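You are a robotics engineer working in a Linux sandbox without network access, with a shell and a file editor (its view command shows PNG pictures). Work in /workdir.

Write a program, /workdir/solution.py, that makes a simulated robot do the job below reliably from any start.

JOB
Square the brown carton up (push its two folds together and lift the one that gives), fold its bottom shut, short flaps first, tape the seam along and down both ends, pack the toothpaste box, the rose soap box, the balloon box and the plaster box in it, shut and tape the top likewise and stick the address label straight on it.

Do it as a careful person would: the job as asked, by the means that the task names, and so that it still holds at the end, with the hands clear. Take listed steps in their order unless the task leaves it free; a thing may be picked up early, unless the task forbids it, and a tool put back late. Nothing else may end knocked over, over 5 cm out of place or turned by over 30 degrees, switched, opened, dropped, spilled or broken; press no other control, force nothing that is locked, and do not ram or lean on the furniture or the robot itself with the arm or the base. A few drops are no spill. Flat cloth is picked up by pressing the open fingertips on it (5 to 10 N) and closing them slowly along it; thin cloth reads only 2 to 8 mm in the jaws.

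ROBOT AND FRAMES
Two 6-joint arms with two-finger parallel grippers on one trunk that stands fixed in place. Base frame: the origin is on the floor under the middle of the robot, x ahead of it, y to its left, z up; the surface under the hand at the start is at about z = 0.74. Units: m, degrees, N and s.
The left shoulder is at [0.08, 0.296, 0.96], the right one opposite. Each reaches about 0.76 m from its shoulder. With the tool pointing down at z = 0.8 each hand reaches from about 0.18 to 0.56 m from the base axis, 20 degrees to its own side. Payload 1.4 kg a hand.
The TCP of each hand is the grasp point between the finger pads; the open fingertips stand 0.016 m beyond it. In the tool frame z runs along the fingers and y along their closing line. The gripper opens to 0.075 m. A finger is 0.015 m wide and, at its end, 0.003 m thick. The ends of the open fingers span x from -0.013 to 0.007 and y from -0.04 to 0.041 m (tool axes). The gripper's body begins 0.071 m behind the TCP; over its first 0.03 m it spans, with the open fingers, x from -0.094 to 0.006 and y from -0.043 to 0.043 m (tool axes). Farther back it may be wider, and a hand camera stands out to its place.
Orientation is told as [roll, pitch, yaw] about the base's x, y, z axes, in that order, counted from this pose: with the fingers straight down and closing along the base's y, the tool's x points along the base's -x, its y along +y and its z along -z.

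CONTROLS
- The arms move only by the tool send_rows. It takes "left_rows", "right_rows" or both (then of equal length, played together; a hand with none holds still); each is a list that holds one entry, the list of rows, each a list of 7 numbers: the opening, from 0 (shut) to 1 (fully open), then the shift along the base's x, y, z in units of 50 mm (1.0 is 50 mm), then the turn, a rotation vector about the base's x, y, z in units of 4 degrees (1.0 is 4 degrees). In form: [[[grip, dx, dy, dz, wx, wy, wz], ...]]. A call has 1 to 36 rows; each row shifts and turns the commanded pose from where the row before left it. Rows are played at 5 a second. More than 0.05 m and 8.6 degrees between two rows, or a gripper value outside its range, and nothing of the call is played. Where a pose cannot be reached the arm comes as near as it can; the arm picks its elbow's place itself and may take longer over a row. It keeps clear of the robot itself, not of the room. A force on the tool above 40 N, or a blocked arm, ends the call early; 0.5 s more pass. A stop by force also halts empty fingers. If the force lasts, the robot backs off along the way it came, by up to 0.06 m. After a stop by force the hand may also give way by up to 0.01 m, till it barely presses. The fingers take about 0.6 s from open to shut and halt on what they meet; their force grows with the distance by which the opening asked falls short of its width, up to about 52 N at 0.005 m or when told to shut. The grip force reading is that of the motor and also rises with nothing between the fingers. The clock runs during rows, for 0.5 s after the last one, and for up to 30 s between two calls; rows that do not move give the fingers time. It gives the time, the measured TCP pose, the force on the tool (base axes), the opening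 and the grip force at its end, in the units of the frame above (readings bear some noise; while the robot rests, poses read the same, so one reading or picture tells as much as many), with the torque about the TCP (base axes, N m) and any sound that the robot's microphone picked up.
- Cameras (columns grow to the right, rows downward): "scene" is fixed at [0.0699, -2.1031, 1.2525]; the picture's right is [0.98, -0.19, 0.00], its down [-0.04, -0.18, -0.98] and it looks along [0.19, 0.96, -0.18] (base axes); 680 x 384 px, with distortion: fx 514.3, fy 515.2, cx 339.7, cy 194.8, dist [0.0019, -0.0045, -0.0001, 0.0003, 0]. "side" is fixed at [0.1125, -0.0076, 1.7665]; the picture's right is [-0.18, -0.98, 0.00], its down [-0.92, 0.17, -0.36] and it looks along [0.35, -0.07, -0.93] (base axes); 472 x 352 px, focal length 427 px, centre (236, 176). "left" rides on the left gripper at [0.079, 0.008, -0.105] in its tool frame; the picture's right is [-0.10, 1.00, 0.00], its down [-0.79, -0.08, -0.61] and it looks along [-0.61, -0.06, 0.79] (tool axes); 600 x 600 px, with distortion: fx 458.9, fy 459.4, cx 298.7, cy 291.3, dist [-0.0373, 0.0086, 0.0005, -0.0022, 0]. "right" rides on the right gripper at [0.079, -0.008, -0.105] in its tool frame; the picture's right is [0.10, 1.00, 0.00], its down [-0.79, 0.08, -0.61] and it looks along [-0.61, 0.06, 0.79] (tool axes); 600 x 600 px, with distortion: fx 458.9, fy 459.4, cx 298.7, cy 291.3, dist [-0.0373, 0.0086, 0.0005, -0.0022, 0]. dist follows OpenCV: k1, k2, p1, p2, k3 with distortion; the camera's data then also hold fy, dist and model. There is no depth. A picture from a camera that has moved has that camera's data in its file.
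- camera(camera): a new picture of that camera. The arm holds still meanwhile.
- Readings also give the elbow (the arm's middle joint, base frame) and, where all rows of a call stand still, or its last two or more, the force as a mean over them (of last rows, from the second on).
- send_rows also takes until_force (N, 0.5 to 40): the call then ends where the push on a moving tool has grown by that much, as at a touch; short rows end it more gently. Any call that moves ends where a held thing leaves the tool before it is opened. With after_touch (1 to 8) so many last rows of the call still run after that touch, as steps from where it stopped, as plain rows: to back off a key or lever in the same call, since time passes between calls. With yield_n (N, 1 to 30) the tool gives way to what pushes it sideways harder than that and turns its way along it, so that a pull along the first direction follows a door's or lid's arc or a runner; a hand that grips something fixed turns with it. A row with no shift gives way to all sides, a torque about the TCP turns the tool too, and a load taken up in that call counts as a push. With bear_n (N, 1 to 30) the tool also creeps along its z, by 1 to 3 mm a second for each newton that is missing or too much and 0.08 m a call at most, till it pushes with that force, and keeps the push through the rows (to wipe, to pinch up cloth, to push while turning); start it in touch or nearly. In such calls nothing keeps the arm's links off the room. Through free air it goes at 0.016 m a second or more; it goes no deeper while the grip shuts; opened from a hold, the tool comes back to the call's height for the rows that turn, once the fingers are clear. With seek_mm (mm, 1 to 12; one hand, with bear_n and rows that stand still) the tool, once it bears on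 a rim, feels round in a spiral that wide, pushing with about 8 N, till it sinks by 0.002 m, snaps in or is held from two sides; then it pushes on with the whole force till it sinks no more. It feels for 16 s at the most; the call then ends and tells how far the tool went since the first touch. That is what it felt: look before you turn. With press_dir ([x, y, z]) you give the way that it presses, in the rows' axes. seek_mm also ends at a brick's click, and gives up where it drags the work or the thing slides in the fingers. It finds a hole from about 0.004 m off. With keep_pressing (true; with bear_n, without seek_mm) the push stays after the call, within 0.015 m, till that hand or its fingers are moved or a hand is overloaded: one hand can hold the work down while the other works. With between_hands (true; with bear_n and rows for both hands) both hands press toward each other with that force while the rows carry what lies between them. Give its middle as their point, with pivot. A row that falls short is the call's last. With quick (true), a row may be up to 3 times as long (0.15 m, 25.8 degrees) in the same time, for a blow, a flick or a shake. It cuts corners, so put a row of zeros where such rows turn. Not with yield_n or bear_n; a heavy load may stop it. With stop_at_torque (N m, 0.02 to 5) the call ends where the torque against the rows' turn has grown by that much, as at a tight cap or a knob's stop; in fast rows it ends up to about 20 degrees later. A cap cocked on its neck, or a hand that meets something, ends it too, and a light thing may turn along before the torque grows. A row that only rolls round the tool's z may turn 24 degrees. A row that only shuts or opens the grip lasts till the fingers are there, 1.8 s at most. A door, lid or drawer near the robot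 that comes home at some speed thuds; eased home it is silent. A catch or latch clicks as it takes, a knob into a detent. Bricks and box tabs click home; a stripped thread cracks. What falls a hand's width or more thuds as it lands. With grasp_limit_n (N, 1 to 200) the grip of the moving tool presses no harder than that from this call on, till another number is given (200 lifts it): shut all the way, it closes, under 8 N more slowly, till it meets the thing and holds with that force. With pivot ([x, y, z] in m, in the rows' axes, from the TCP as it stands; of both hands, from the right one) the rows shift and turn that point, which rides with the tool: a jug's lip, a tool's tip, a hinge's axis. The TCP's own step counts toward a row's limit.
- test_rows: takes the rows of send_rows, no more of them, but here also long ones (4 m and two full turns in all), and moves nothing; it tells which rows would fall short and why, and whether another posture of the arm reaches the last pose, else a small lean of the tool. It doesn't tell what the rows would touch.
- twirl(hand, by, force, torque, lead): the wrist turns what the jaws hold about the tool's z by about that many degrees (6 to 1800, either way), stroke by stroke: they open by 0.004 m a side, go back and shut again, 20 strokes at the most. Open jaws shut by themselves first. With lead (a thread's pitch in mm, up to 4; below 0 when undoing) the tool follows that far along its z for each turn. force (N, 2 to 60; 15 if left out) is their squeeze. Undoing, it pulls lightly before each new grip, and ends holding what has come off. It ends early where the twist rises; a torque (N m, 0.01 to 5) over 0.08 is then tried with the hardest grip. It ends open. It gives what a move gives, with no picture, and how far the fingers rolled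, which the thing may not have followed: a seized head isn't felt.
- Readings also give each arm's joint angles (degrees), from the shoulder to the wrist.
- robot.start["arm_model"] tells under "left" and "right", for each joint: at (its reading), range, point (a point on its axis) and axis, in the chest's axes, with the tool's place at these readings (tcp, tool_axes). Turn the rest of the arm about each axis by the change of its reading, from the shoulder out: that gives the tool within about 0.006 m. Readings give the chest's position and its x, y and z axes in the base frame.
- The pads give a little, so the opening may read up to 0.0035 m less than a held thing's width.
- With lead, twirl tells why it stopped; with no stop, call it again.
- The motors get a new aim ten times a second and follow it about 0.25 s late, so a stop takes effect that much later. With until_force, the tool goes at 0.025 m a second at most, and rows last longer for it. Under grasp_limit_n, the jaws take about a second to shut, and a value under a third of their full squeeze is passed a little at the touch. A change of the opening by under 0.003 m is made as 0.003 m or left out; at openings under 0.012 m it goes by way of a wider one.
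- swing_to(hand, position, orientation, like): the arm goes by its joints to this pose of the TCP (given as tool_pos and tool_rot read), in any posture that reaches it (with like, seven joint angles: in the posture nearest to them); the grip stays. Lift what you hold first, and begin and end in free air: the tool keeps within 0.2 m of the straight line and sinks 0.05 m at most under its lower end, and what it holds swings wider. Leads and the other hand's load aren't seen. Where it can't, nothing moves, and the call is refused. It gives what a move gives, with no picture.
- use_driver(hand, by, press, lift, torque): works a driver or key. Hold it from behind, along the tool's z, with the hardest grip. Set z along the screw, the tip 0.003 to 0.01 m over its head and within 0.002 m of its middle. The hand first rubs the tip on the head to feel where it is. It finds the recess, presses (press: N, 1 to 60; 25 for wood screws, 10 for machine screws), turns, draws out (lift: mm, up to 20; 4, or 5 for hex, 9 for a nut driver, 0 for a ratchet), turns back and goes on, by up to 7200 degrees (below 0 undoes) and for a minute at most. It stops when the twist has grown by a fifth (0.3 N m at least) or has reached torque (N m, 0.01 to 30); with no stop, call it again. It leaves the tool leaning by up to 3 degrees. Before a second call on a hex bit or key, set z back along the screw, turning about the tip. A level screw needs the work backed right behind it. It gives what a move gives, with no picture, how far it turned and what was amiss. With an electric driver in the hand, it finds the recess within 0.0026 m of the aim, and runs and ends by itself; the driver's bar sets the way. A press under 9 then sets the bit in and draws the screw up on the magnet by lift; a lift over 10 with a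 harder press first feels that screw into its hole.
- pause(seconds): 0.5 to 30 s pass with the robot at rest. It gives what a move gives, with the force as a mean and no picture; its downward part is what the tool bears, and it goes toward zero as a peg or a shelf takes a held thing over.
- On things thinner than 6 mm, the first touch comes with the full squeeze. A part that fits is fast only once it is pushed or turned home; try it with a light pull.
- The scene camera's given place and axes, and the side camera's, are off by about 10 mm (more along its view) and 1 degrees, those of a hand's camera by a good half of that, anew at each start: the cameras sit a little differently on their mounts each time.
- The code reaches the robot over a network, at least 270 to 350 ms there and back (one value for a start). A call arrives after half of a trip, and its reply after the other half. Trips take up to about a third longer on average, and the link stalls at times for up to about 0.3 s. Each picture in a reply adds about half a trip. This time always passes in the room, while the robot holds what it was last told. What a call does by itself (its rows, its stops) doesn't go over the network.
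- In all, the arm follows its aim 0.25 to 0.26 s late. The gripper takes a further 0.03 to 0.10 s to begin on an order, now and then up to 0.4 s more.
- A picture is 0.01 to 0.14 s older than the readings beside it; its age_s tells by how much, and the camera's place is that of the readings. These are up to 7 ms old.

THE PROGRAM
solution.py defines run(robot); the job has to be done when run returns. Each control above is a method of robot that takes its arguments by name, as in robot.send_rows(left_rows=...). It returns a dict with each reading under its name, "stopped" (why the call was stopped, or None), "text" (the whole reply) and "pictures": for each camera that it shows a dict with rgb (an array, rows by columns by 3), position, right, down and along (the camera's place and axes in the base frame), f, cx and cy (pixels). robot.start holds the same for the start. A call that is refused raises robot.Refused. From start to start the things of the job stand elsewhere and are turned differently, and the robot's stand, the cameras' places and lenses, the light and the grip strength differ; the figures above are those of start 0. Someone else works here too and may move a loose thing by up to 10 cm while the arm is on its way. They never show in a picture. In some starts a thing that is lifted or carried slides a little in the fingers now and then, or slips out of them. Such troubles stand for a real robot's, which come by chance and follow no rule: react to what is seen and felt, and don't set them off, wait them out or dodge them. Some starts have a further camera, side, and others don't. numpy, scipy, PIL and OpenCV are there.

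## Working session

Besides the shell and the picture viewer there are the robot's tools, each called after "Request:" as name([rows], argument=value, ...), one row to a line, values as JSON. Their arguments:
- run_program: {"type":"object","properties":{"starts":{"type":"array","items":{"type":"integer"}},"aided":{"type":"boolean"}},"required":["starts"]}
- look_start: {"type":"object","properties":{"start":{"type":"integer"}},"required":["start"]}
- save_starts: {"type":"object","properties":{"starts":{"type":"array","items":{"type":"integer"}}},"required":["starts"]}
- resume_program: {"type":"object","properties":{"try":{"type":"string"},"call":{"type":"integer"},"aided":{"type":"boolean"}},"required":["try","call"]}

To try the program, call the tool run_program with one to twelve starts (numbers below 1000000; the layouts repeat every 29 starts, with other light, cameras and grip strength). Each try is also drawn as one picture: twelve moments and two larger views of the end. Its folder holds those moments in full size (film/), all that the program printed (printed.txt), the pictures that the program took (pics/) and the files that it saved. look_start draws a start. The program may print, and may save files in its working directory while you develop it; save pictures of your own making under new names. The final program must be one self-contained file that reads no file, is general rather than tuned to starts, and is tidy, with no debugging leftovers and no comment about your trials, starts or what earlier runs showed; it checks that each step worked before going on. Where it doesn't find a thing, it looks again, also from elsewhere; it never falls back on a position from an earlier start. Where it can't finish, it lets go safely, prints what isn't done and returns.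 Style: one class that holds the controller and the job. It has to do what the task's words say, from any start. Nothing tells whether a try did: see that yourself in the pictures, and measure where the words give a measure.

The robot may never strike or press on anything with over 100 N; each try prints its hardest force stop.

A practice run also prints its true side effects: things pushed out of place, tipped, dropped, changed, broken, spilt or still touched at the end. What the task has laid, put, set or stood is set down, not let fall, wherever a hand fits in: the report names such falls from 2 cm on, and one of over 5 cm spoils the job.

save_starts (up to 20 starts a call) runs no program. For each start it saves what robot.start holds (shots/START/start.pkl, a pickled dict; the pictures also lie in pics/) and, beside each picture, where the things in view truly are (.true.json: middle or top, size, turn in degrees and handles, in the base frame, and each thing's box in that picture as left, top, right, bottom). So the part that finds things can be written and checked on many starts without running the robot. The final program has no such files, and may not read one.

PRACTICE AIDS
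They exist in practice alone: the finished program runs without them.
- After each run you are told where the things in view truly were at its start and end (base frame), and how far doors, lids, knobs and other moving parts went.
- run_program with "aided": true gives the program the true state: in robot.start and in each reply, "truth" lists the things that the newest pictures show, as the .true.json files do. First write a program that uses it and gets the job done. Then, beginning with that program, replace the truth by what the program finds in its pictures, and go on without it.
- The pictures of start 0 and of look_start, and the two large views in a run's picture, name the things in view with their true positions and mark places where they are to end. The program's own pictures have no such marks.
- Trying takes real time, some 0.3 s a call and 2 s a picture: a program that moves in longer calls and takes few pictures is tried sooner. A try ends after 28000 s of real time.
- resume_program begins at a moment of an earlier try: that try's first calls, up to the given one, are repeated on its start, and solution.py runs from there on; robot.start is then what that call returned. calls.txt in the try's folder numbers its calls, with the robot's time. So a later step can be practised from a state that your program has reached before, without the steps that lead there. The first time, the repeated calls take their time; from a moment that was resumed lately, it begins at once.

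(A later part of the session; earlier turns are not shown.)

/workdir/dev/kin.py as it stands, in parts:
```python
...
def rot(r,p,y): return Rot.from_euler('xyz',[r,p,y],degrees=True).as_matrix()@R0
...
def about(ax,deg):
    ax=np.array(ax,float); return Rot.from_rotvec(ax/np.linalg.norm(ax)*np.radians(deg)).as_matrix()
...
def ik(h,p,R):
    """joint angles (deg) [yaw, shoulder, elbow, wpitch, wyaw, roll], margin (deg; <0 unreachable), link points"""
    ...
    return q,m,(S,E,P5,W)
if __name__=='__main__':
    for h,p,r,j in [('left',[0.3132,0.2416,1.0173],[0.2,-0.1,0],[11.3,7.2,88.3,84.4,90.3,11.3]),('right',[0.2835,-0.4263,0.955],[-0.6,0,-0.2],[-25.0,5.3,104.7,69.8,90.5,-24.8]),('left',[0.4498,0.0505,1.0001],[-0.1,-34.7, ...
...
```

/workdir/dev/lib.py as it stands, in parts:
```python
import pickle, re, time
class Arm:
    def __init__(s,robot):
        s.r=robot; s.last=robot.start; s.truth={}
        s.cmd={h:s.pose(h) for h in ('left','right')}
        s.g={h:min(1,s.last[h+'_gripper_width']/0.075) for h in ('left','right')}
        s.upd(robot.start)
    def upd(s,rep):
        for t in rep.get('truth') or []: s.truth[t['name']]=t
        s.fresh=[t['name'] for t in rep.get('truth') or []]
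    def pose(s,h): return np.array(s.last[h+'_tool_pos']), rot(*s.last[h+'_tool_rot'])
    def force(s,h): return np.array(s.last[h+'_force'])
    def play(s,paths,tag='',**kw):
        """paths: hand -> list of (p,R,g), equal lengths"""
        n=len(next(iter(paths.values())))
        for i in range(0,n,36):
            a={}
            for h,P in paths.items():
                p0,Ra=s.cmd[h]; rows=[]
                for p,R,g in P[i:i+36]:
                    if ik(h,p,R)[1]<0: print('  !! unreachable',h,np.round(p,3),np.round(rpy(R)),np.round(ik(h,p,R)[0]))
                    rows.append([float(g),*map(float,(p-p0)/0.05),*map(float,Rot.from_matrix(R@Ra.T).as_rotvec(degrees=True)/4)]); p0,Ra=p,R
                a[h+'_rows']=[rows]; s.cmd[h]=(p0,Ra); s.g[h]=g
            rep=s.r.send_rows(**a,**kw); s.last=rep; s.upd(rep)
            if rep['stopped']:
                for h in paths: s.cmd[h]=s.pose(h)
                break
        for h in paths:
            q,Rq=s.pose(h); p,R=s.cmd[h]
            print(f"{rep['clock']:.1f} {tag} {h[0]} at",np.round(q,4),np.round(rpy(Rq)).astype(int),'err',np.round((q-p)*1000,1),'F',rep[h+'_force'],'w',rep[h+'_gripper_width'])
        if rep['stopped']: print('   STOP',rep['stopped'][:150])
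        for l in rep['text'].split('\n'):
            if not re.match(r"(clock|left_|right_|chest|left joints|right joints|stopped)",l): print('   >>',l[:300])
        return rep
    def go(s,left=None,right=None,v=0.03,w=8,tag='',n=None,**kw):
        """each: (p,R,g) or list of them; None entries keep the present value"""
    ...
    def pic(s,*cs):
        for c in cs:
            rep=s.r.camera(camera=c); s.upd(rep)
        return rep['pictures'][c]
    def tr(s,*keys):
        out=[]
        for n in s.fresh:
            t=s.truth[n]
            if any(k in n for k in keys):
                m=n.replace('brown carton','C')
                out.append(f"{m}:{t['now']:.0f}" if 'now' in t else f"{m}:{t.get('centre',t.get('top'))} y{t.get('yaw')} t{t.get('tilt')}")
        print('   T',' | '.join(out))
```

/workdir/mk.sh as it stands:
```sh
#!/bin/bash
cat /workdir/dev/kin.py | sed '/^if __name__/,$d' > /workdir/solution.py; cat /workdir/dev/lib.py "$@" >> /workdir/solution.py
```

View /workdir/tmp/m.png

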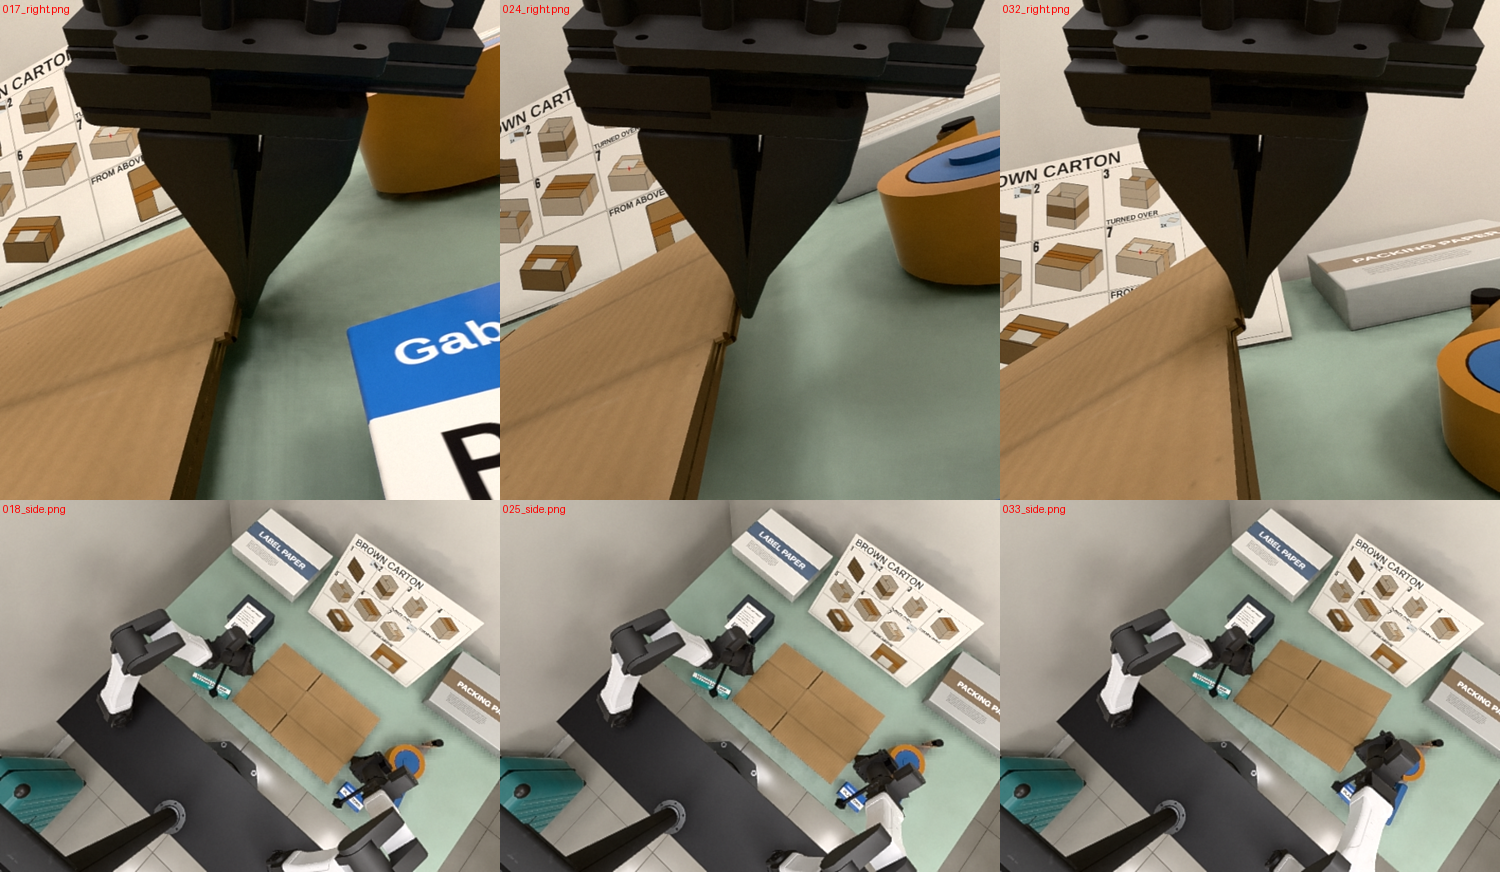

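```bash
cd /workdir; python3 - <<'E'
s=open('dev/kin.py').read()
add='''
def fk(h,q):
    """TCP position, rotation, Jacobian (6x6, per radian)"""
    sg=1 if h=='left' else -1; q=np.radians(q); az=-sg*q[0]
    er=np.array([np.cos(az),np.sin(az),0]); et=np.array([-er[1],er[0],0]); ez=np.array([0,0,1.]); d=lambda t: np.sin(t)*er+np.cos(t)*ez
    B=np.array([0.06,0.3*sg,0.96]); S=B+0.02*er; E=S+0.264*d(q[1]); P5=E+0.2522*d(q[1]+q[2]-np.arctan2(0.06,0.245))
    a=d(q[1]+q[2]+q[3]); W=P5+0.074*a; n=np.cross(et,a); side=sg*(q[4]-np.pi/2); z=np.cos(side)*a+np.sin(side)*et
    roll=-sg*q[5]; x=np.cos(roll)*n+np.sin(roll)*np.cross(z,n); R=np.column_stack([x,np.cross(z,x),z]); p=W+0.1664*z+0.044*x
    ax=[-sg*ez,et,et,et,sg*np.cross(a,et),-sg*z]; pt=[B,S,E,P5,W,W]
    return p,R,np.array([np.r_[np.cross(u,p-o),u] for u,o in zip(ax,pt)]).T
KP=np.array([80,80,80,10,10,10.])
def loaded(h,p,R,F,at=None):
    """command that makes the tool rest at (p,R) while it pushes with F at the point 'at'"""
    q=ik(h,p,R)[0]; J=fk(h,q)[2]; F=np.array(F,float); M=np.zeros(3) if at is None else np.cross(at-p,F)
    return fk(h,q+np.degrees(J.T@np.r_[F,M]/KP))[:2]
'''
s=s.replace("if __name__=='__main__':",add+"if __name__=='__main__':")
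s+='''        q=ik(h,p,rot(*r))[0]; P,R,J=fk(h,q); assert np.allclose(P,p,atol=1e-6) and np.allclose(R,rot(*r),atol=1e-6)
        for i in range(6):
            dq=np.zeros(6); dq[i]=1e-4; P2,R2,_=fk(h,q+dq); assert np.allclose(np.r_[P2-P,Rot.from_matrix(R2@R.T).as_rotvec()]/np.radians(1e-4),J[:,i],atol=1e-3),i
'''
open('dev/kin.py','w').write(s)
s=open('dev/lib.py').read()
s=s.replace("{t['now']:.0f}","{t['now']:.1f}")
s=s.replace("""        if rep['stopped']: print""","""            if s.dbg and not rep['stopped']:
                qm=np.delete(rep[h+'_joint angles'],2); print('      dq',np.round(ik(h,p,R)[0]-ik(h,q,Rq)[0],1),'tau',np.round(-fk(h,qm)[2].T@np.r_[rep[h+'_force'],rep[h+'_wrist_torque']],2))
        if rep['stopped']: print""")
s=s.replace("class Arm:\n","class Arm:\n    dbg=False\n")
open('dev/lib.py','w').write(s)
E
python3 dev/kin.py
cat > dev/e3.py <<'E'
def run(robot):
    c=Arm(robot); c.pic('side'); c.tr('wall')
    t=c.truth['brown carton inside']; a=np.radians(t['yaw']+180); u=np.array([np.cos(a),np.sin(a),0]); ez=np.array([0,0,1.]); v=np.cross(u,ez)
    O=np.array(t['top'])+0.045*v; O[2]=0.74
    P=lambda U,V,Z: O+U*u+V*v+Z*ez
    yaw=t['yaw']+90
    def tip(h,p,R,F=0):
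        a,b=loaded(h,p-0.016*R[:,2],R,F*u*(1 if h=='right' else -1),p); return a,b,0
    first=True
    for rl,rr in ((14,14),(5,20),(20,5),(5,5)):
        print('=====',rl,rr)
        RL=about(v,-rl)@rot(0,-20,yaw); RR=about(v,rr)@rot(0,-20,yaw)
        if first: c.go(left=tip('left',P(0.135,-0.01,0.08),RL),right=tip('right',P(-0.305,-0.01,0.08),RR)); first=False
        c.go(left=tip('left',P(0.135,-0.01,0.004),RL),right=tip('right',P(-0.305,-0.01,0.004),RR),v=0.01)
        for F in (8,16,26):
            c.dbg=F==26
            c.go(left=tip('left',P(0.126,-0.01,0.003),RL,F),right=tip('right',P(-0.296,-0.01,0.003),RR,F),v=0.008,w=3,tag=f'F{F}'); c.tr('right wall','inside')
        c.dbg=False
        for z in (0.012,0.025):
            c.go(right=tip('right',P(-0.295,-0.01,z),RR,F),v=0.004,tag=f'z{z}'); c.tr('right wall','inside')
        if c.truth['brown carton right wall']['now']>4: break
        c.go(right=tip('right',P(-0.295,-0.01,0.003),RR,F),v=0.008)
    c.pic('right','left','side')
E
./mk.sh dev/e3.py
```

```text
[11.2  7.2 88.4 84.4 90.2 11.2] [11.3, 7.2, 88.3, 84.4, 90.3, 11.3]
[-25.    5.2 104.8  69.7  90.5 -24.8] [-25.0, 5.3, 104.7, 69.8, 90.5, -24.8]
[ 35.8  22.   77.2  48.9 104.5  22. ] [35.8, 22.1, 77.1, 49.0, 104.4, 22.0]
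[ -4.9  29.7  87.3  54.5 118.9  73. ] [-4.8, 29.4, 87.9, 53.8, 119.0, 72.8]
[ 16.6  23.4 117.8   0.8 125.2  36.3] [16.5, 23.2, 118.2, 0, 125.1, 36.3]
```

Request:
run_program(starts=[3], aided=true)

```text
start 3: the program ran to its end; ended at 67 s after 33 calls; force stops 0; side effects: none; picture: runs/007_start3/film.png
truly, at the start (base frame, m): toothpaste box middle [0.31, 0.191, 0.756], turned 104.0 degrees; brown carton inside top [0.405, -0.005, 0.828], turned -90.0 degrees; rose soap box middle [0.419, 0.245, 0.755], turned 168.0 degrees; balloon box middle [0.351, 0.367, 0.758], turned 138.0 degrees; plaster box middle [0.335, -0.37, 0.753], turned -93.0 degrees; address label middle [0.535, 0.24, 0.815], turned -90.0 degrees; blue tape gun middle [0.484, -0.441, 0.769], turned 10.0 degrees; brown carton right bottom flap middle [0.36, -0.21, 0.745], turned to -0.0 degrees (shut 90.0, open 0.0); brown carton back bottom flap middle [0.356, -0.175, 0.752], turned to 0.0 degrees (shut 90.0, open 0.0); brown carton right wall middle [0.45, -0.21, 0.745], turned to 2.0 degrees (shut 90.0, open 0.0); brown carton back wall middle [0.45, -0.175, 0.752], turned to 178.0 degrees (shut 90.0, open 0.0); brown carton right top flap middle [0.54, -0.21, 0.745], turned to -0.0 degrees (shut 90.0, open 0.0); brown carton back top flap middle [0.544, -0.175, 0.752], turned to 0.0 degrees (shut 90.0, open 0.0)
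truly, at the end (base frame, m): brown carton middle [0.47, 0.046, 0.742], turned -96.0 degrees; toothpaste box middle [0.305, 0.23, 0.756], turned 106.0 degrees; brown carton inside top [0.426, 0.051, 0.828], turned -96.0 degrees; rose soap box middle [0.419, 0.245, 0.755], turned 168.0 degrees; balloon box middle [0.351, 0.367, 0.758], turned 138.0 degrees; plaster box middle [0.335, -0.37, 0.753], turned -93.0 degrees; address label middle [0.535, 0.24, 0.815], turned -90.0 degrees; brown carton right wall middle [0.45, -0.158, 0.745], turned to 2.0 degrees (shut 90.0, open 0.0); brown carton right bottom flap middle [0.36, -0.149, 0.745], turned to -0.0 degrees (shut 90.0, open 0.0); brown carton back wall middle [0.453, -0.123, 0.752], turned to 178.0 degrees (shut 90.0, open 0.0); brown carton back bottom flap middle [0.36, -0.114, 0.752], turned to 0.0 degrees (shut 90.0, open 0.0); brown carton front bottom flap middle [0.377, 0.055, 0.742], turned to 0.0 degrees (shut 90.0, open 0.0); brown carton left wall middle [0.473, 0.081, 0.749], turned to 2.0 degrees (shut 90.0, open 0.0); brown carton right top flap middle [0.539, -0.167, 0.745], turned to -0.0 degrees (shut 90.0, open 0.0); brown carton left bottom flap middle [0.384, 0.09, 0.749], turned to 0.0 degrees (shut 90.0, open 0.0); brown carton back top flap middle [0.547, -0.132, 0.752], turned to 0.0 degrees (shut 90.0, open 0.0)
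truly, parts that move: brown carton right bottom flap turns from 90 (shut) to 0 (open) degrees: -0 at the start, -0 to -0 on the way, -0 at the end; brown carton back bottom flap turns from 90 (shut) to 0 (open) degrees: 0 at the start, 0 to 0 on the way, 0 at the end; brown carton right wall turns from 90 (shut) to 0 (open) degrees: 2 at the start, 2 to 2 on the way, 2 at the end; brown carton back wall turns from 90 (shut) to 0 (open) degrees: 178 at the start, 178 to 178 on the way, 178 at the end; brown carton right top flap turns from 90 (shut) to 0 (open) degrees: -0 at the start, -0 to -0 on the way, -0 at the end; brown carton back top flap turns from 90 (shut) to 0 (open) degrees: 0 at the start, 0 to 0 on the way, 0 at the end; brown carton left wall turns from 90 (shut) to 0 (open) degrees: 2 at the start, 2 to 2 on the way, 2 at the end; brown carton left bottom flap turns from 90 (shut) to 0 (open) degrees: 0 at the start, 0 to 0 on the way, 0 at the end
 right wall:2.0
44.7 F26 l at [0.421  0.0086 0.8235] [-48 -20   1] err [ 0.4  1.9 -1.3] F [1.4, 0.6, 1.0] w 0.0
      dq [ 0.   0.1  0.1 -0.6 -0.6  0.5] tau [ 0.65  0.55  0.62  0.26 -0.18  0.  ]
44.7 F26 r at [ 0.4073 -0.1809  0.7829] [ 34 -14   0] err [ 0.6 -0.9  1.9] F [-0.9, -0.3, -0.1] w 0.0
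      dq [ 0.   0.3  0.3 -0.6 -0.3  0.2] tau [ 0.01 -0.18 -0.37 -0.18 -0.03  0.01]
   T C inside:[0.417, 0.045, 0.828] y-94.0 tNone | C right wall:2.0
46.2 z0.012 r at [ 0.4069 -0.181   0.791 ] [ 34 -14  -1] err [-0.2 -2.   0.8] F [-0.7, -0.1, -1.5] w 0.0
   T C inside:[0.417, 0.045, 0.828] y-94.0 tNone | C right wall:2.0
47.8 z0.025 r at [ 0.4076 -0.1799  0.8039] [ 34 -14   0] err [ 0.4 -0.9  0.7] F [0.3, -0.4, -0.8] w 0.0
   T C inside:[0.417, 0.045, 0.828] y-94.0 tNone | C right wall:2.0
49.2  r at [ 0.408  -0.1797  0.7843] [ 34 -14   0] err [ 1.1 -0.7  3.1] F [1.0, 0.0, 0.3] w 0.0
===== 5 5
53.3  l at [0.4347 0.1206 0.7634] [ -8 -19   2] err [  0.2 -10.7   4.4] F [-4.6, -0.1, 11.5] w 0.0
53.3  r at [ 0.4324 -0.3116  0.7605] [  6 -20  -2] err [-2.1 -0.3  1.5] F [-1.4, 0.1, -0.6] w 0.0
55.7 F8 l at [0.4431 0.0767 0.7728] [-15 -22   2] err [ 0.8  2.1 -0.7] F [-1.3, 0.7, 0.1] w 0.0
55.7 F8 r at [ 0.4292 -0.2637  0.7624] [ 14 -19  -2] err [-0.5 -1.   1.5] F [1.2, -0.4, -1.0] w 0.0
   T C inside:[0.422, 0.035, 0.828] y-94.0 tNone | C right wall:2.0
58.0 F16 l at [0.4452 0.0306 0.7923] [-26 -23   2] err [ 0.8  2.5 -2.4] F [-0.9, 0.6, 0.0] w 0.0
58.0 F16 r at [ 0.4211 -0.2248  0.7695] [ 23 -17  -2] err [-0.3 -0.3  1.9] F [-0.2, 0.5, 0.3] w 0.0
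   T C inside:[0.426, 0.051, 0.828] y-96.0 tNone | C right wall:2.0
60.4 F26 l at [ 0.4371 -0.024   0.8249] [-38 -25   1] err [-1.1  2.  -2.6] F [0.7, -0.5, 0.0] w 0.0
      dq [-0.   0.1 -0.5  0.2 -0.5  0.2] tau [ 0.06  0.07  0.26  0.12 -0.07 -0.02]
60.4 F26 r at [ 0.4082 -0.1806  0.7823] [ 34 -14  -1] err [ 1.5 -0.6  1.3] F [1.1, 0.4, 0.5] w 0.0
      dq [ 0.   0.1  0.3 -0.4 -0.3 -0.2] tau [-0.03  0.37  0.55  0.25  0.06 -0.  ]
   T C inside:[0.426, 0.051, 0.828] y-96.0 tNone | C right wall:2.0
61.9 z0.012 r at [ 0.4067 -0.179   0.7902] [ 34 -14  -1] err [-0.4 -0.  -0. ] F [0.0, -0.3, -0.5] w 0.0
   T C inside:[0.426, 0.051, 0.828] y-96.0 tNone | C right wall:2.0
63.5 z0.025 r at [ 0.4072 -0.1782  0.8044] [ 34 -14  -1] err [-0.   0.8  1.2] F [-0.2, -0.3, -0.8] w 0.0
   T C inside:[0.426, 0.051, 0.828] y-96.0 tNone | C right wall:2.0
65.0  r at [ 0.4055 -0.1772  0.7848] [ 34 -14  -1] err [-1.4  1.8  3.6] F [0.9, -0.1, 0.6] w 0.0
```

```bash
cd /workdir; R=runs/007_start3; head -40 $R/printed.txt | cut -c1-130
```

```text
   T C right wall:2.0 | C back wall:178.0
===== 14 14
4.3  l at [0.4373 0.1347 0.8349] [-15 -19   5] err [2.8 1.1 0.3] F [-1.6, 0.6, -0.2] w 0.0
4.3  r at [ 0.4333 -0.3135  0.836 ] [ 14 -19  -5] err [-1.2  0.1  1.4] F [-0.6, 0.1, 1.7] w 0.0
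6.7  l at [0.4358 0.1339 0.7608] [-15 -19   5] err [1.3 0.3 2.2] F [-0.4, 0.4, 0.5] w 0.0
6.7  r at [ 0.4336 -0.3143  0.7602] [ 15 -19  -5] err [-0.9 -0.7  1.6] F [0.3, 0.0, 0.1] w 0.0
8.9 F8 l at [0.4379 0.0836 0.7737] [-24 -20   4] err [-0.7  2.  -1.1] F [-1.6, -0.6, 0.5] w 0.0
8.9 F8 r at [ 0.4271 -0.2696  0.7634] [ 22 -17  -5] err [ 1.9 -3.7  0.7] F [-0.8, -0.8, -1.0] w 0.0
   T C inside:[0.408, 0.027, 0.829] y-92.0 tNone | C right wall:2.0
11.0 F16 l at [0.4376 0.0417 0.795 ] [-34 -21   3] err [ 0.3  1.2 -1.1] F [0.5, 0.1, -0.6] w 0.0
11.0 F16 r at [ 0.4144 -0.2313  0.7716] [ 32 -14  -4] err [ 1.4 -1.9  0.1] F [0.1, 0.4, -0.1] w 0.0
   T C inside:[0.41, 0.041, 0.829] y-92.0 tNone | C right wall:2.0
13.6 F26 l at [ 0.4284 -0.0068  0.8265] [-45 -22   1] err [ 0.7 -0.2 -0.6] F [-1.2, 0.3, 1.1] w 0.0
      dq [-0.  -0.2  0.3 -0.2 -0.2 -0. ] tau [-0.28  0.31 -0.11 -0.12  0.21 -0.02]
13.6 F26 r at [ 0.3946 -0.1897  0.7886] [ 42 -10  -3] err [-0.3 -1.8  1.1] F [-1.7, 0.7, 0.9] w 0.0
      dq [ 0.2  0.4 -0.3 -0.  -0.2  0.2] tau [-0.43  0.02 -0.49 -0.31  0.16 -0.02]
   T C inside:[0.41, 0.041, 0.829] y-92.0 tNone | C right wall:2.0
15.0 z0.012 r at [ 0.3948 -0.1887  0.7959] [ 42 -10  -3] err [-0.6 -1.7 -0.8] F [0.3, -0.1, -1.3] w 0.0
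   T C inside:[0.41, 0.041, 0.829] y-92.0 tNone | C right wall:2.0
16.6 z0.025 r at [ 0.3961 -0.1876  0.8091] [ 42 -10  -3] err [ 0.2 -0.6 -0.7] F [0.7, -1.0, -1.3] w 0.0
   T C inside:[0.41, 0.041, 0.829] y-92.0 tNone | C right wall:2.0
18.1  r at [ 0.395  -0.1862  0.7897] [ 42 -10  -3] err [-0.1  0.8  2.1] F [0.0, 0.2, 0.7] w 0.0
===== 5 20
22.1  l at [0.4354 0.1227 0.7638] [ -8 -20   2] err [ 0.9 -8.6  4.8] F [-1.2, -1.4, 7.2] w 0.0
22.1  r at [ 0.4328 -0.3145  0.7592] [ 21 -19  -7] err [-1.7  0.6  1.1] F [-0.6, 0.7, 0.1] w 0.0
24.5 F8 l at [0.4435 0.076  0.7711] [-15 -22   2] err [ 1.2  1.4 -2.4] F [-0.6, 0.7, 0.2] w 0.0
24.5 F8 r at [ 0.4215 -0.2678  0.7656] [ 29 -15  -7] err [-1.3  0.4  2. ] F [-0.1, -0.1, -0.8] w 0.0
   T C inside:[0.412, 0.037, 0.828] y-92.0 tNone | C right wall:2.0
26.8 F16 l at [0.444  0.0302 0.7924] [-26 -23   2] err [-0.4  2.1 -2.3] F [0.0, 1.5, -0.6] w 0.0
26.8 F16 r at [ 0.409  -0.233   0.7767] [ 38 -12  -6] err [0.1 0.  2.9] F [1.2, -1.0, -0.8] w 0.0
   T C inside:[0.412, 0.037, 0.828] y-92.0 tNone | C right wall:2.0
29.2 F26 l at [ 0.4381 -0.0241  0.8257] [-38 -25   1] err [-0.1  1.9 -1.8] F [0.2, -0.8, -0.9] w 0.0
      dq [ 0.1 -0.1  0.1 -0.5 -0.2  0.3] tau [-0.24 -0.38 -0.12 -0.03 -0.02 -0.  ]
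29.2 F26 r at [ 0.3903 -0.1948  0.793 ] [48 -7 -5] err [ 0.7 -1.2  1.5] F [-1.8, 0.9, 0.8] w 0.0
      dq [ 0.1  0.3  0.2 -0.5 -0.4 -0.1] tau [-0.52 -0.06 -0.58 -0.36  0.18 -0.03]
   T C inside:[0.412, 0.037, 0.828] y-92.0 tNone | C right wall:2.0
30.6 z0.012 r at [ 0.391  -0.1948  0.8006] [48 -7 -5] err [ 0.9 -2.1  0. ] F [0.1, 1.8, 0.3] w 0.0
   T C inside:[0.412, 0.037, 0.828] y-92.0 tNone | C right wall:2.0
32.3 z0.025 r at [ 0.3915 -0.1939  0.8147] [48 -7 -5] err [ 0.7 -1.1  1. ] F [0.3, -0.6, -1.2] w 0.0
   T C inside:[0.412, 0.037, 0.828] y-92.0 tNone | C right wall:2.0
```

```bash
cd /workdir; cat > dev/e3.py <<'E'
def run(robot):
    c=Arm(robot); c.pic('side'); c.tr('wall')
    t=c.truth['brown carton inside']; a=np.radians(t['yaw']+180); u=np.array([np.cos(a),np.sin(a),0]); ez=np.array([0,0,1.]); v=np.cross(u,ez)
    O=np.array(t['top'])+0.045*v; O[2]=0.74
    P=lambda U,V,Z: O+U*u+V*v+Z*ez
    yaw=t['yaw']+90
    def tip(h,p,R,F=0,D=0):
        a,b=loaded(h,p-0.016*R[:,2],R,F*u*(1 if h=='right' else -1)-D*ez,p); return a,b,0
    first=True
    for rl,rr in ((14,14),(5,20),(20,5),(5,5)):
        print('=====',rl,rr)
        RL=about(v,-rl)@rot(0,-15,yaw); RR=about(v,rr)@rot(0,-15,yaw)
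        if first: c.go(left=tip('left',P(0.135,-0.01,0.08),RL),right=tip('right',P(-0.305,-0.01,0.08),RR)); first=False
        c.go(left=tip('left',P(0.135,-0.01,0.002),RL),right=tip('right',P(-0.305,-0.01,0.002),RR),v=0.01)
        c.go(left=tip('left',P(0.126,-0.01,0.0),RL,0,4),right=tip('right',P(-0.296,-0.01,0.0),RR,0,2),v=0.01)
        for F in (6,14,24):
            c.dbg=F==24
            c.go(left=tip('left',P(0.126,-0.01,0.0),RL,F,6),right=tip('right',P(-0.296,-0.01,0.0),RR,F,2),v=0.008,w=3,tag=f'F{F}'); c.tr('right wall','inside')
            if abs(c.force('left')[1])<F/3: c.pic('left','right'); return
        c.dbg=False
        for z in (0.012,0.025):
            c.go(right=tip('right',P(-0.295,-0.01,z),RR,F),v=0.004,tag=f'z{z}'); c.tr('right wall','inside')
        if c.truth['brown carton right wall']['now']>4: break
        c.go(right=tip('right',P(-0.295,-0.01,0.003),RR,F),v=0.008)
    c.pic('right','left','side')
E
./mk.sh dev/e3.py
```

```text
(no output)
```

Request:
run_program(starts=[3], aided=true)

```text
start 3: the program ran to its end; ended at 14 s after 9 calls; force stops 1, the hardest at 41 N; side effects: none; picture: runs/008_start3/film.png
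truly, at the start (base frame, m): toothpaste box middle [0.31, 0.191, 0.756], turned 104.0 degrees; brown carton inside top [0.405, -0.005, 0.828], turned -90.0 degrees; rose soap box middle [0.419, 0.245, 0.755], turned 168.0 degrees; balloon box middle [0.351, 0.367, 0.758], turned 138.0 degrees; plaster box middle [0.335, -0.37, 0.753], turned -93.0 degrees; address label middle [0.535, 0.24, 0.815], turned -90.0 degrees; blue tape gun middle [0.484, -0.441, 0.769], turned 10.0 degrees; brown carton right bottom flap middle [0.36, -0.21, 0.745], turned to -0.0 degrees (shut 90.0, open 0.0); brown carton back bottom flap middle [0.356, -0.175, 0.752], turned to 0.0 degrees (shut 90.0, open 0.0); brown carton right wall middle [0.45, -0.21, 0.745], turned to 2.0 degrees (shut 90.0, open 0.0); brown carton back wall middle [0.45, -0.175, 0.752], turned to 178.0 degrees (shut 90.0, open 0.0); brown carton right top flap middle [0.54, -0.21, 0.745], turned to -0.0 degrees (shut 90.0, open 0.0); brown carton back top flap middle [0.544, -0.175, 0.752], turned to 0.0 degrees (shut 90.0, open 0.0)
truly, at the end (base frame, m): brown carton middle [0.451, 0.007, 0.742], turned -91.0 degrees; toothpaste box middle [0.309, 0.197, 0.756], turned 104.0 degrees; brown carton inside top [0.407, 0.007, 0.828], turned -91.0 degrees; rose soap box middle [0.419, 0.245, 0.755], turned 168.0 degrees; balloon box middle [0.351, 0.367, 0.758], turned 138.0 degrees; plaster box middle [0.335, -0.37, 0.753], turned -93.0 degrees; address label middle [0.535, 0.24, 0.815], turned -90.0 degrees; brown carton right wall middle [0.448, -0.199, 0.745], turned to 2.0 degrees (shut 90.0, open 0.0); brown carton left wall middle [0.452, 0.042, 0.749], turned to 2.0 degrees (shut 90.0, open 0.0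); brown carton right bottom flap middle [0.358, -0.197, 0.745], turned to -0.0 degrees (shut 90.0, open 0.0); brown carton left bottom flap middle [0.362, 0.043, 0.749], turned to 0.0 degrees (shut 90.0, open 0.0); brown carton back wall middle [0.449, -0.163, 0.752], turned to 178.0 degrees (shut 90.0, open 0.0); brown carton right top flap middle [0.538, -0.2, 0.745], turned to -0.0 degrees (shut 90.0, open 0.0); brown carton left top flap middle [0.542, 0.04, 0.749], turned to 0.0 degrees (shut 90.0, open 0.0); brown carton back bottom flap middle [0.355, -0.162, 0.752], turned to 0.0 degrees (shut 90.0, open 0.0); brown carton front bottom flap middle [0.357, 0.008, 0.742], turned to 0.0 degrees (shut 90.0, open 0.0)
truly, parts that move: brown carton right bottom flap turns from 90 (shut) to 0 (open) degrees: -0 at the start, -0 to -0 on the way, -0 at the end; brown carton back bottom flap turns from 90 (shut) to 0 (open) degrees: 0 at the start, 0 to 0 on the way, 0 at the end; brown carton right wall turns from 90 (shut) to 0 (open) degrees: 2 at the start, 2 to 2 on the way, 2 at the end; brown carton back wall turns from 90 (shut) to 0 (open) degrees: 178 at the start, 178 to 178 on the way, 178 at the end; brown carton right top flap turns from 90 (shut) to 0 (open) degrees: -0 at the start, -0 to -0 on the way, -0 at the end; brown carton back top flap turns from 90 (shut) to 0 (open) degrees: 0 at the start, 0 to 0 on the way, 0 at the end; brown carton left wall turns from 90 (shut) to 0 (open) degrees: 2 at the start, 2 to 2 on the way, 2 at the end; brown carton left bottom flap turns from 90 (shut) to 0 (open) degrees: 0 at the start, 0 to 0 on the way, 0 at the end
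   T C right wall:2.0 | C back wall:178.0
===== 14 14
4.3  l at [0.4383 0.1339 0.8354] [-14 -14   4] err [2.4 0.2 0.4] F [2.5, -0.6, -0.5] w 0.0
4.3  r at [ 0.4343 -0.3142  0.8362] [ 14 -14  -4] err [-1.6 -0.5  1.2] F [-0.6, 0.2, 1.6] w 0.0
6.7  l at [0.4371 0.134  0.7592] [-15 -15   4] err [1.2 0.3 2.2] F [0.8, -0.9, -0.1] w 0.0
6.7  r at [ 0.4349 -0.3141  0.7588] [ 14 -15  -4] err [-1.  -0.4  1.8] F [1.4, -0.8, 0.7] w 0.0
7.9  l at [0.433  0.133  0.7537] [-13 -14   3] err [ 8.4  1.4 10. ] F [-2.3, 7.0, 22.5] w 0.0
7.9  r at [ 0.4325 -0.3082  0.7535] [ 14 -14  -3] err [ 1.4 -2.5  3. ] F [-0.8, -2.8, 8.5] w 0.0
9.6 F6 l at [0.4318 0.1291 0.7537] [-12 -15   2] err [ 8.3 25.9  5.3] F [-1.6, 16.6, 30.8] w 0.0
9.6 F6 r at [ 0.4282 -0.2836  0.7538] [ 19 -12  -3] err [ 3.1 -7.1 -0.6] F [-1.3, -2.1, 3.2] w 0.0
   T C inside:[0.407, 0.01, 0.829] y-91.0 tNone | C right wall:2.0
11.6 F14 l at [0.4318 0.124  0.755 ] [-10 -16  -1] err [  6.2  62.3 -10.9] F [-0.3, 28.2, 25.5] w 0.0
11.6 F14 r at [ 0.4272 -0.2791  0.754 ] [ 17 -13  -1] err [ 12.2 -39.7  -8.9] F [-0.1, -19.6, 10.0] w 0.0
   T C inside:[0.406, 0.01, 0.829] y-91.0 tNone | C right wall:2.0
13.0 F24 l at [0.4331 0.1314 0.7563] [ -7 -16  -3] err [0. 0. 0.] F [0.3, 2.3, 8.4] w 0.0002
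13.0 F24 r at [ 0.4287 -0.2863  0.7541] [ 15 -14   0] err [0. 0. 0.] F [-0.4, -2.2, 3.3] w 0.0
   STOP stopped in row 3 (left hand): the force on the tool passed its limit at 41 N (the readings are from after the stop); the commanded pose is now the mea
   >> stops so far: 1, the hardest at 41 N
   T C inside:[0.407, 0.007, 0.829] y-91.0 tNone | C right wall:2.0
```

```bash
cd /workdir; R=$(ls -d runs/* | tail -1); head -44 $R/printed.txt | cut -c1-130
```

```text
   T C right wall:2.0 | C back wall:178.0
===== 14 14
4.3  l at [0.4383 0.1339 0.8354] [-14 -14   4] err [2.4 0.2 0.4] F [2.5, -0.6, -0.5] w 0.0
4.3  r at [ 0.4343 -0.3142  0.8362] [ 14 -14  -4] err [-1.6 -0.5  1.2] F [-0.6, 0.2, 1.6] w 0.0
6.7  l at [0.4371 0.134  0.7592] [-15 -15   4] err [1.2 0.3 2.2] F [0.8, -0.9, -0.1] w 0.0
6.7  r at [ 0.4349 -0.3141  0.7588] [ 14 -15  -4] err [-1.  -0.4  1.8] F [1.4, -0.8, 0.7] w 0.0
7.9  l at [0.433  0.133  0.7537] [-13 -14   3] err [ 8.4  1.4 10. ] F [-2.3, 7.0, 22.5] w 0.0
7.9  r at [ 0.4325 -0.3082  0.7535] [ 14 -14  -3] err [ 1.4 -2.5  3. ] F [-0.8, -2.8, 8.5] w 0.0
9.6 F6 l at [0.4318 0.1291 0.7537] [-12 -15   2] err [ 8.3 25.9  5.3] F [-1.6, 16.6, 30.8] w 0.0
9.6 F6 r at [ 0.4282 -0.2836  0.7538] [ 19 -12  -3] err [ 3.1 -7.1 -0.6] F [-1.3, -2.1, 3.2] w 0.0
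   T C inside:[0.407, 0.01, 0.829] y-91.0 tNone | C right wall:2.0
11.6 F14 l at [0.4318 0.124  0.755 ] [-10 -16  -1] err [  6.2  62.3 -10.9] F [-0.3, 28.2, 25.5] w 0.0
11.6 F14 r at [ 0.4272 -0.2791  0.754 ] [ 17 -13  -1] err [ 12.2 -39.7  -8.9] F [-0.1, -19.6, 10.0] w 0.0
   T C inside:[0.406, 0.01, 0.829] y-91.0 tNone | C right wall:2.0
13.0 F24 l at [0.4331 0.1314 0.7563] [ -7 -16  -3] err [0. 0. 0.] F [0.3, 2.3, 8.4] w 0.0002
13.0 F24 r at [ 0.4287 -0.2863  0.7541] [ 15 -14   0] err [0. 0. 0.] F [-0.4, -2.2, 3.3] w 0.0
   STOP stopped in row 3 (left hand): the force on the tool passed its limit at 41 N (the readings are from after the stop); the c
   >> stops so far: 1, the hardest at 41 N
   T C inside:[0.407, 0.007, 0.829] y-91.0 tNone | C right wall:2.0
```

```bash
cd /workdir; cat > dev/e4.py <<'E'
def run(robot):
    c=Arm(robot); c.dbg=True
    for h,p,R in (('left',np.array([0.36,0.0,0.769]),rot(-14,-15,4)),('right',np.array([0.45,-0.33,0.756]),rot(0,-30,0))):
        G=lambda d,**k: c.go(**{h:(p+np.array(d)/1000,R,0)},**k)
        G([0,0,80]); G([0,0,5],v=0.01)
        for d in ([0,0,-3],[0,0,-6],[0,0,-10],[0,0,-10],[0,10,-10],[0,20,-10],[0,-10,-10],[0,-20,-10],[0,0,-10],[10,0,-10],[-10,0,-10],[0,0,-3],[0,0,5]):
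            G(d,v=0.005,tag=str(d))
        G([0,0,80]); p=np.array([0.35,0.3,0.9]); G([0,0,0]) if h=='left' else 0
E
./mk.sh dev/e4.py
```

```text
(no output)
```

Request:
run_program(starts=[22])

```text
start 22: the program ran to its end; ended at 53 s after 33 calls; force stops 9, the hardest at 58 N; side effects: none; picture: runs/009_start22/film.png
truly, at the start (base frame, m): brown carton middle [0.5, -0.005, 0.742], turned -90.0 degrees; toothpaste box middle [0.582, 0.357, 0.756], turned 169.0 degrees; brown carton inside top [0.455, -0.005, 0.828], turned -90.0 degrees; rose soap box middle [0.357, 0.295, 0.755], turned 70.0 degrees; balloon box middle [0.464, 0.255, 0.758], turned 122.0 degrees; plaster box middle [0.385, -0.37, 0.753], turned -93.0 degrees; address label middle [0.585, 0.24, 0.815], turned -90.0 degrees; brown carton back bottom flap middle [0.406, -0.175, 0.752], turned to 0.0 degrees (shut 90.0, open 0.0); brown carton front bottom flap middle [0.406, -0.005, 0.742], turned to 0.0 degrees (shut 90.0, open 0.0); brown carton left bottom flap middle [0.41, 0.03, 0.749], turned to 0.0 degrees (shut 90.0, open 0.0); brown carton right bottom flap middle [0.41, -0.21, 0.745], turned to -0.0 degrees (shut 90.0, open 0.0); brown carton back wall middle [0.5, -0.175, 0.752], turned to 178.0 degrees (shut 90.0, open 0.0); brown carton left wall middle [0.5, 0.03, 0.749], turned to 2.0 degrees (shut 90.0, open 0.0); brown carton right wall middle [0.5, -0.21, 0.745], turned to 2.0 degrees (shut 90.0, open 0.0); brown carton back top flap middle [0.594, -0.175, 0.752], turned to 0.0 degrees (shut 90.0, open 0.0); brown carton front top flap middle [0.594, -0.005, 0.742], turned to 0.0 degrees (shut 90.0, open 0.0)
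truly, at the end (base frame, m): toothpaste box middle [0.582, 0.357, 0.756], turned 169.0 degrees; brown carton inside top [0.455, -0.005, 0.828], turned -90.0 degrees; rose soap box middle [0.357, 0.295, 0.755], turned 70.0 degrees; balloon box middle [0.464, 0.255, 0.758], turned 122.0 degrees; plaster box middle [0.385, -0.37, 0.753], turned -93.0 degrees; address label middle [0.585, 0.24, 0.815], turned -90.0 degrees; brown carton right bottom flap middle [0.41, -0.21, 0.745], turned to -0.0 degrees (shut 90.0, open 0.0); brown carton right wall middle [0.5, -0.21, 0.745], turned to 2.0 degrees (shut 90.0, open 0.0); blue tape gun middle [0.534, -0.441, 0.769], turned 10.0 degrees; brown carton back bottom flap middle [0.406, -0.175, 0.752], turned to 0.0 degrees (shut 90.0, open 0.0); brown carton back wall middle [0.5, -0.175, 0.752], turned to 178.0 degrees (shut 90.0, open 0.0); brown carton right top flap middle [0.59, -0.21, 0.745], turned to -0.0 degrees (shut 90.0, open 0.0); brown carton back top flap middle [0.594, -0.175, 0.752], turned to 0.0 degrees (shut 90.0, open 0.0); brown carton front bottom flap middle [0.406, -0.005, 0.742], turned to 0.0 degrees (shut 90.0, open 0.0); brown carton front top flap middle [0.594, -0.005, 0.742], turned to 0.0 degrees (shut 90.0, open 0.0); label feeder middle [0.611, 0.24, 0.777], turned -90.0 degrees
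truly, parts that move: brown carton back bottom flap turns from 90 (shut) to 0 (open) degrees: 0 at the start, 0 to 0 on the way, 0 at the end; brown carton front bottom flap turns from 90 (shut) to 0 (open) degrees: 0 at the start, 0 to 0 on the way, 0 at the end; brown carton left bottom flap turns from 90 (shut) to 0 (open) degrees: 0 at the start, 0 to 0 on the way, 0 at the end; brown carton right bottom flap turns from 90 (shut) to 0 (open) degrees: -0 at the start, -0 to -0 on the way, -0 at the end; brown carton back wall turns from 90 (shut) to 0 (open) degrees: 178 at the start, 178 to 178 on the way, 178 at the end; brown carton left wall turns from 90 (shut) to 0 (open) degrees: 2 at the start, 2 to 2 on the way, 2 at the end; brown carton right wall turns from 90 (shut) to 0 (open) degrees: 2 at the start, 2 to 2 on the way, 2 at the end; brown carton back top flap turns from 90 (shut) to 0 (open) degrees: 0 at the start, 0 to 0 on the way, 0 at the end
  -0.3278  0.761 ] [ -4 -29   2] err [0. 0. 0.] F [-6.4, 1.5, 18.5] w 0.0
   STOP stopped in row 5 (right hand): the force on the tool passed its limit at 46 N (the readings are from after the stop); the commanded pose is now the me
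   >> stops so far: 4, the hardest at 58 N
41.6 [0, -10, -10] r at [ 0.4491 -0.3299  0.761 ] [  0 -29   0] err [0. 0. 0.] F [-6.4, 0.1, 18.9] w 0.0
   STOP stopped in row 4 (right hand): the force on the tool passed its limit at 48 N (the readings are from after the stop); the commanded pose is now the me
   >> stops so far: 5, the hardest at 58 N
43.4 [0, -20, -10] r at [ 0.4489 -0.3313  0.7613] [  4 -29  -2] err [0. 0. 0.] F [-6.9, 0.4, 18.8] w 0.0
   STOP stopped in row 6 (right hand): the force on the tool passed its limit at 48 N (the readings are from after the stop); the commanded pose is now the me
   >> stops so far: 6, the hardest at 58 N
45.0 [0, 0, -10] r at [ 0.4493 -0.3303  0.761 ] [  2 -29  -1] err [0. 0. 0.] F [-6.5, 1.1, 19.0] w 0.0
   STOP stopped in row 4 (right hand): the force on the tool passed its limit at 49 N (the readings are from after the stop); the commanded pose is now the me
   >> stops so far: 7, the hardest at 58 N
46.5 [10, 0, -10] r at [ 0.4497 -0.3298  0.7607] [  1 -28   0] err [0. 0. 0.] F [-4.5, 0.4, 17.2] w 0.0
   STOP stopped in row 4 (right hand): the force on the tool passed its limit at 51 N (the readings are from after the stop); the commanded pose is now the me
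   >> stops so far: 8, the hardest at 58 N
48.2 [-10, 0, -10] r at [ 0.449  -0.3298  0.7612] [  1 -30   0] err [0. 0. 0.] F [-7.1, 0.2, 18.4] w 0.0
   STOP stopped in row 4 (right hand): the force on the tool passed its limit at 46 N (the readings are from after the stop); the commanded pose is now the me
   >> stops so far: 9, the hardest at 58 N
49.4 [0, 0, -3] r at [ 0.4467 -0.3292  0.7559] [  0 -30   0] err [-3.3  0.8  2.9] F [-13.9, -0.2, 34.5] w 0.0
      dq [ 0.1  0.8 -0.2 -1.1  0.4 -0.1] tau [ 0.49  9.67  1.88 -0.64 -0.07 -0.  ]
   >> stops so far: 9, the hardest at 58 N
51.1 [0, 0, 5] r at [ 0.4484 -0.3291  0.7633] [  1 -30   0] err [-1.6  0.9  2.3] F [0.7, -0.1, -0.8] w 0.0
      dq [ 0.1  0.5  0.  -0.9  0.5 -0.1] tau [ 0.02 -0.1   0.17  0.16  0.    0.  ]
   >> stops so far: 9, the hardest at 58 N
52.5  r at [ 0.4464 -0.3286  0.8375] [  1 -29   0] err [-3.6  1.4  1.5] F [0.4, 0.2, -1.6] w 0.0
      dq [ 0.1  0.4  0.2 -1.4  0.5 -0.1] tau [-0.05 -0.52 -0.29 -0.02 -0.   -0.03]
   >> stops so far: 9, the hardest at 58 N
```

```bash
cd /workdir; R=$(ls -d runs/* | tail -1); head -48 $R/printed.txt | grep -v 'stops so far'| cut -c1-125 | sed 's/ at \[[^]]*\]//'
```

```text
4.3  l [-13 -14   3] err [-6.8 21.7  7.7] F [-0.5, 0.1, 0.1] w 0.0
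      dq [ 1.7  3.6 -3.2 -1.6  0.5  2.1] tau [-0.11 -0.02 -0.14 -0.11  0.07 -0.  ]
   >> left hand out of reach, approached as far as the arm can: row 18 (row 18: the arm would meet the other arm; short by 0.
5.3  l [-13 -14   3] err [-6.8 21.7 82.8] F [-0.8, 1.7, 0.2] w 0.0
      dq [  1.7  12.4   2.5 -16.1   0.5   2.1] tau [ 0.28 -0.1  -0.53 -0.39 -0.11  0.07]
   >> left hand out of reach, approached as far as the arm can: row 1 (row 1: the arm would meet the other arm; short by 0.00
6.3 [0, 0, -3] l [-13 -14   3] err [-6.6 21.3 90.2] F [-0.9, 1.7, 0.3] w 0.0
      dq [  1.7  13.5   2.7 -17.3   0.5   2.1] tau [ 0.25 -0.09 -0.55 -0.43 -0.13  0.08]
   >> left hand out of reach, approached as far as the arm can: row 1 (row 1: the arm would meet the other arm; short by 0.00
7.3 [0, 0, -6] l [-13 -14   3] err [-6.5 21.3 92.5] F [-0.8, 1.3, -0.1] w 0.0
      dq [  1.8  13.8   2.9 -17.8   0.6   2.1] tau [ 0.13 -0.24 -0.57 -0.4  -0.09  0.09]
   >> left hand out of reach, approached as far as the arm can: row 1 (row 1: the arm would meet the other arm; short by 0.00
8.3 [0, 0, -10] l [-13 -14   3] err [-6.5 21.3 96.5] F [-0.3, 0.0, 1.1] w 0.0
      dq [  1.8  14.4   3.  -18.5   0.6   2.1] tau [-0.11  0.4   0.23  0.    0.08  0.02]
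   >> left hand out of reach, approached as far as the arm can: row 1 (row 1: the arm would meet the other arm; short by 0.00
9.4 [0, 0, -10] l [-13 -14   3] err [-6.4 21.3 96.5] F [-0.2, 0.2, 0.4] w 0.0
      dq [  1.8  14.4   3.  -18.5   0.6   2.2] tau [-0.02  0.11 -0.   -0.06  0.01  0.02]
10.6 [0, 10, -10] l [-13 -14   3] err [-6.2 21.  95.5] F [0.5, -0.6, -0.4] w 0.0
      dq [  1.7  14.4   3.3 -18.9   0.2   1.9] tau [-0.02 -0.05  0.18  0.18 -0.   -0.04]
11.8 [0, 20, -10] l [-13 -14   4] err [-5.6 21.3 96.5] F [1.4, -1.3, 0.1] w 0.0
      dq [  1.8  14.6   3.6 -19.5   0.2   2. ] tau [-0.01  0.23  0.69  0.46  0.03 -0.07]
13.6 [0, -10, -10] l [-13 -14   3] err [-5.1 31.  97.4] F [-1.0, 2.0, -0.3] w 0.0
      dq [  2.9  15.5   1.2 -17.5   0.9   3.2] tau [ 0.29 -0.35 -0.81 -0.53 -0.14  0.11]
   >> left hand out of reach, approached as far as the arm can: row 5 (row 5: the arm would meet the other arm; short by 0.00
14.7 [0, -20, -10] l [-13 -14   3] err [-5.1 40.9 97.4] F [-1.4, 0.6, 0.0] w 0.0
      dq [  3.9  16.6  -0.9 -16.5   1.3   4.1] tau [-0.24 -0.17 -0.52 -0.37  0.13  0.04]
   >> left hand out of reach, approached as far as the arm can: row 1 (row 1: the arm would meet the other arm; short by 0.00
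16.4 [0, 0, -10] l [-13 -14   4] err [-5.3 39.7 96.2] F [1.3, -1.7, 0.1] w 0.0
      dq [  3.9  16.4   0.1 -17.7   0.9   3.9] tau [-0.15  0.25  0.74  0.49  0.03 -0.07]
17.6 [10, 0, -10] l [-13 -15   4] err [-5.  40.4 97.1] F [0.5, -1.4, 0.3] w 0.0
      dq [  4.   16.4  -0.3 -17.    0.9   4.1] tau [-0.31  0.24  0.51  0.31  0.08 -0.03]
19.2 [-10, 0, -10] l [-13 -14   3] err [-4.9 40.4 96.6] F [0.8, 0.2, 0.5] w 0.0
      dq [  4.1  16.9   0.  -18.    1.3   4.3] tau [ 0.28  0.22  0.3   0.13 -0.11 -0.01]
20.6 [0, 0, -3] l [-13 -15   4] err [-5.2 40.5 96.7] F [-0.1, 0.1, -1.3] w 0.0
      dq [  4.1  16.4   0.2 -17.5   1.1   4.1] tau [-0.01 -0.5  -0.41 -0.1  -0.06  0.03]
21.9 [0, 0, 5] l [-13 -15   4] err [-4.8 40.2 96.2] F [-0.2, -0.2, -0.7] w 0.0
      dq [  4.1  15.7   1.1 -17.9   1.1   4.1] tau [-0.12 -0.27 -0.22 -0.05  0.05  0.  ]
23.3  l [-13 -15   4] err [-4.9 40.5 96.2] F [0.0, -0.5, -0.6] w 0.0
      dq [  4.1  11.1   7.5 -19.7   1.    4.1] tau [-0.15 -0.21 -0.09  0.05  0.07 -0.02]
26.4  l [-13 -14   4] err [-5.4 40.8 95.7] F [-1.1, -0.4, -0.1] w 0.0
      dq [  7.6   1.4  20.9 -24.9   0.8   7.7] tau [-0.01  0.02 -0.29 -0.28 -0.01 -0.07]
29.4  r [  0 -30   0] err [-1.  -0.3  0.6] F [-0.1, 0.4, 0.9] w 0.0
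      dq [-0.   0.2 -0.1 -0.2 -0.3 -0.3] tau [-0.11  0.31  0.2   0.03  0.05 -0.05]
31.8  r [  0 -30   0] err [-0.5  0.5  1.2] F [-3.3, -0.6, 8.5] w 0.0
      dq [-0.2  0.2  0.1 -0.5 -0.4 -0.3] tau [ 0.32  2.43  0.58 -0.13 -0.08  0.02]
33.1 [0, 0, -3] r [  0 -30   0] err [-1.3  0.3  6.7] F [-11.9, 0.0, 31.5] w 0.0
      dq [-0.2  1.3  0.2 -1.9 -0.4 -0.3] tau [ 0.33  9.02  2.13 -0.47 -0.05  0.02]
34.1 [0, 0, -6] r [  0 -29   0] err [-2.9  0.7  6.7] F [-11.3, -0.6, 32.1] w 0.0
```

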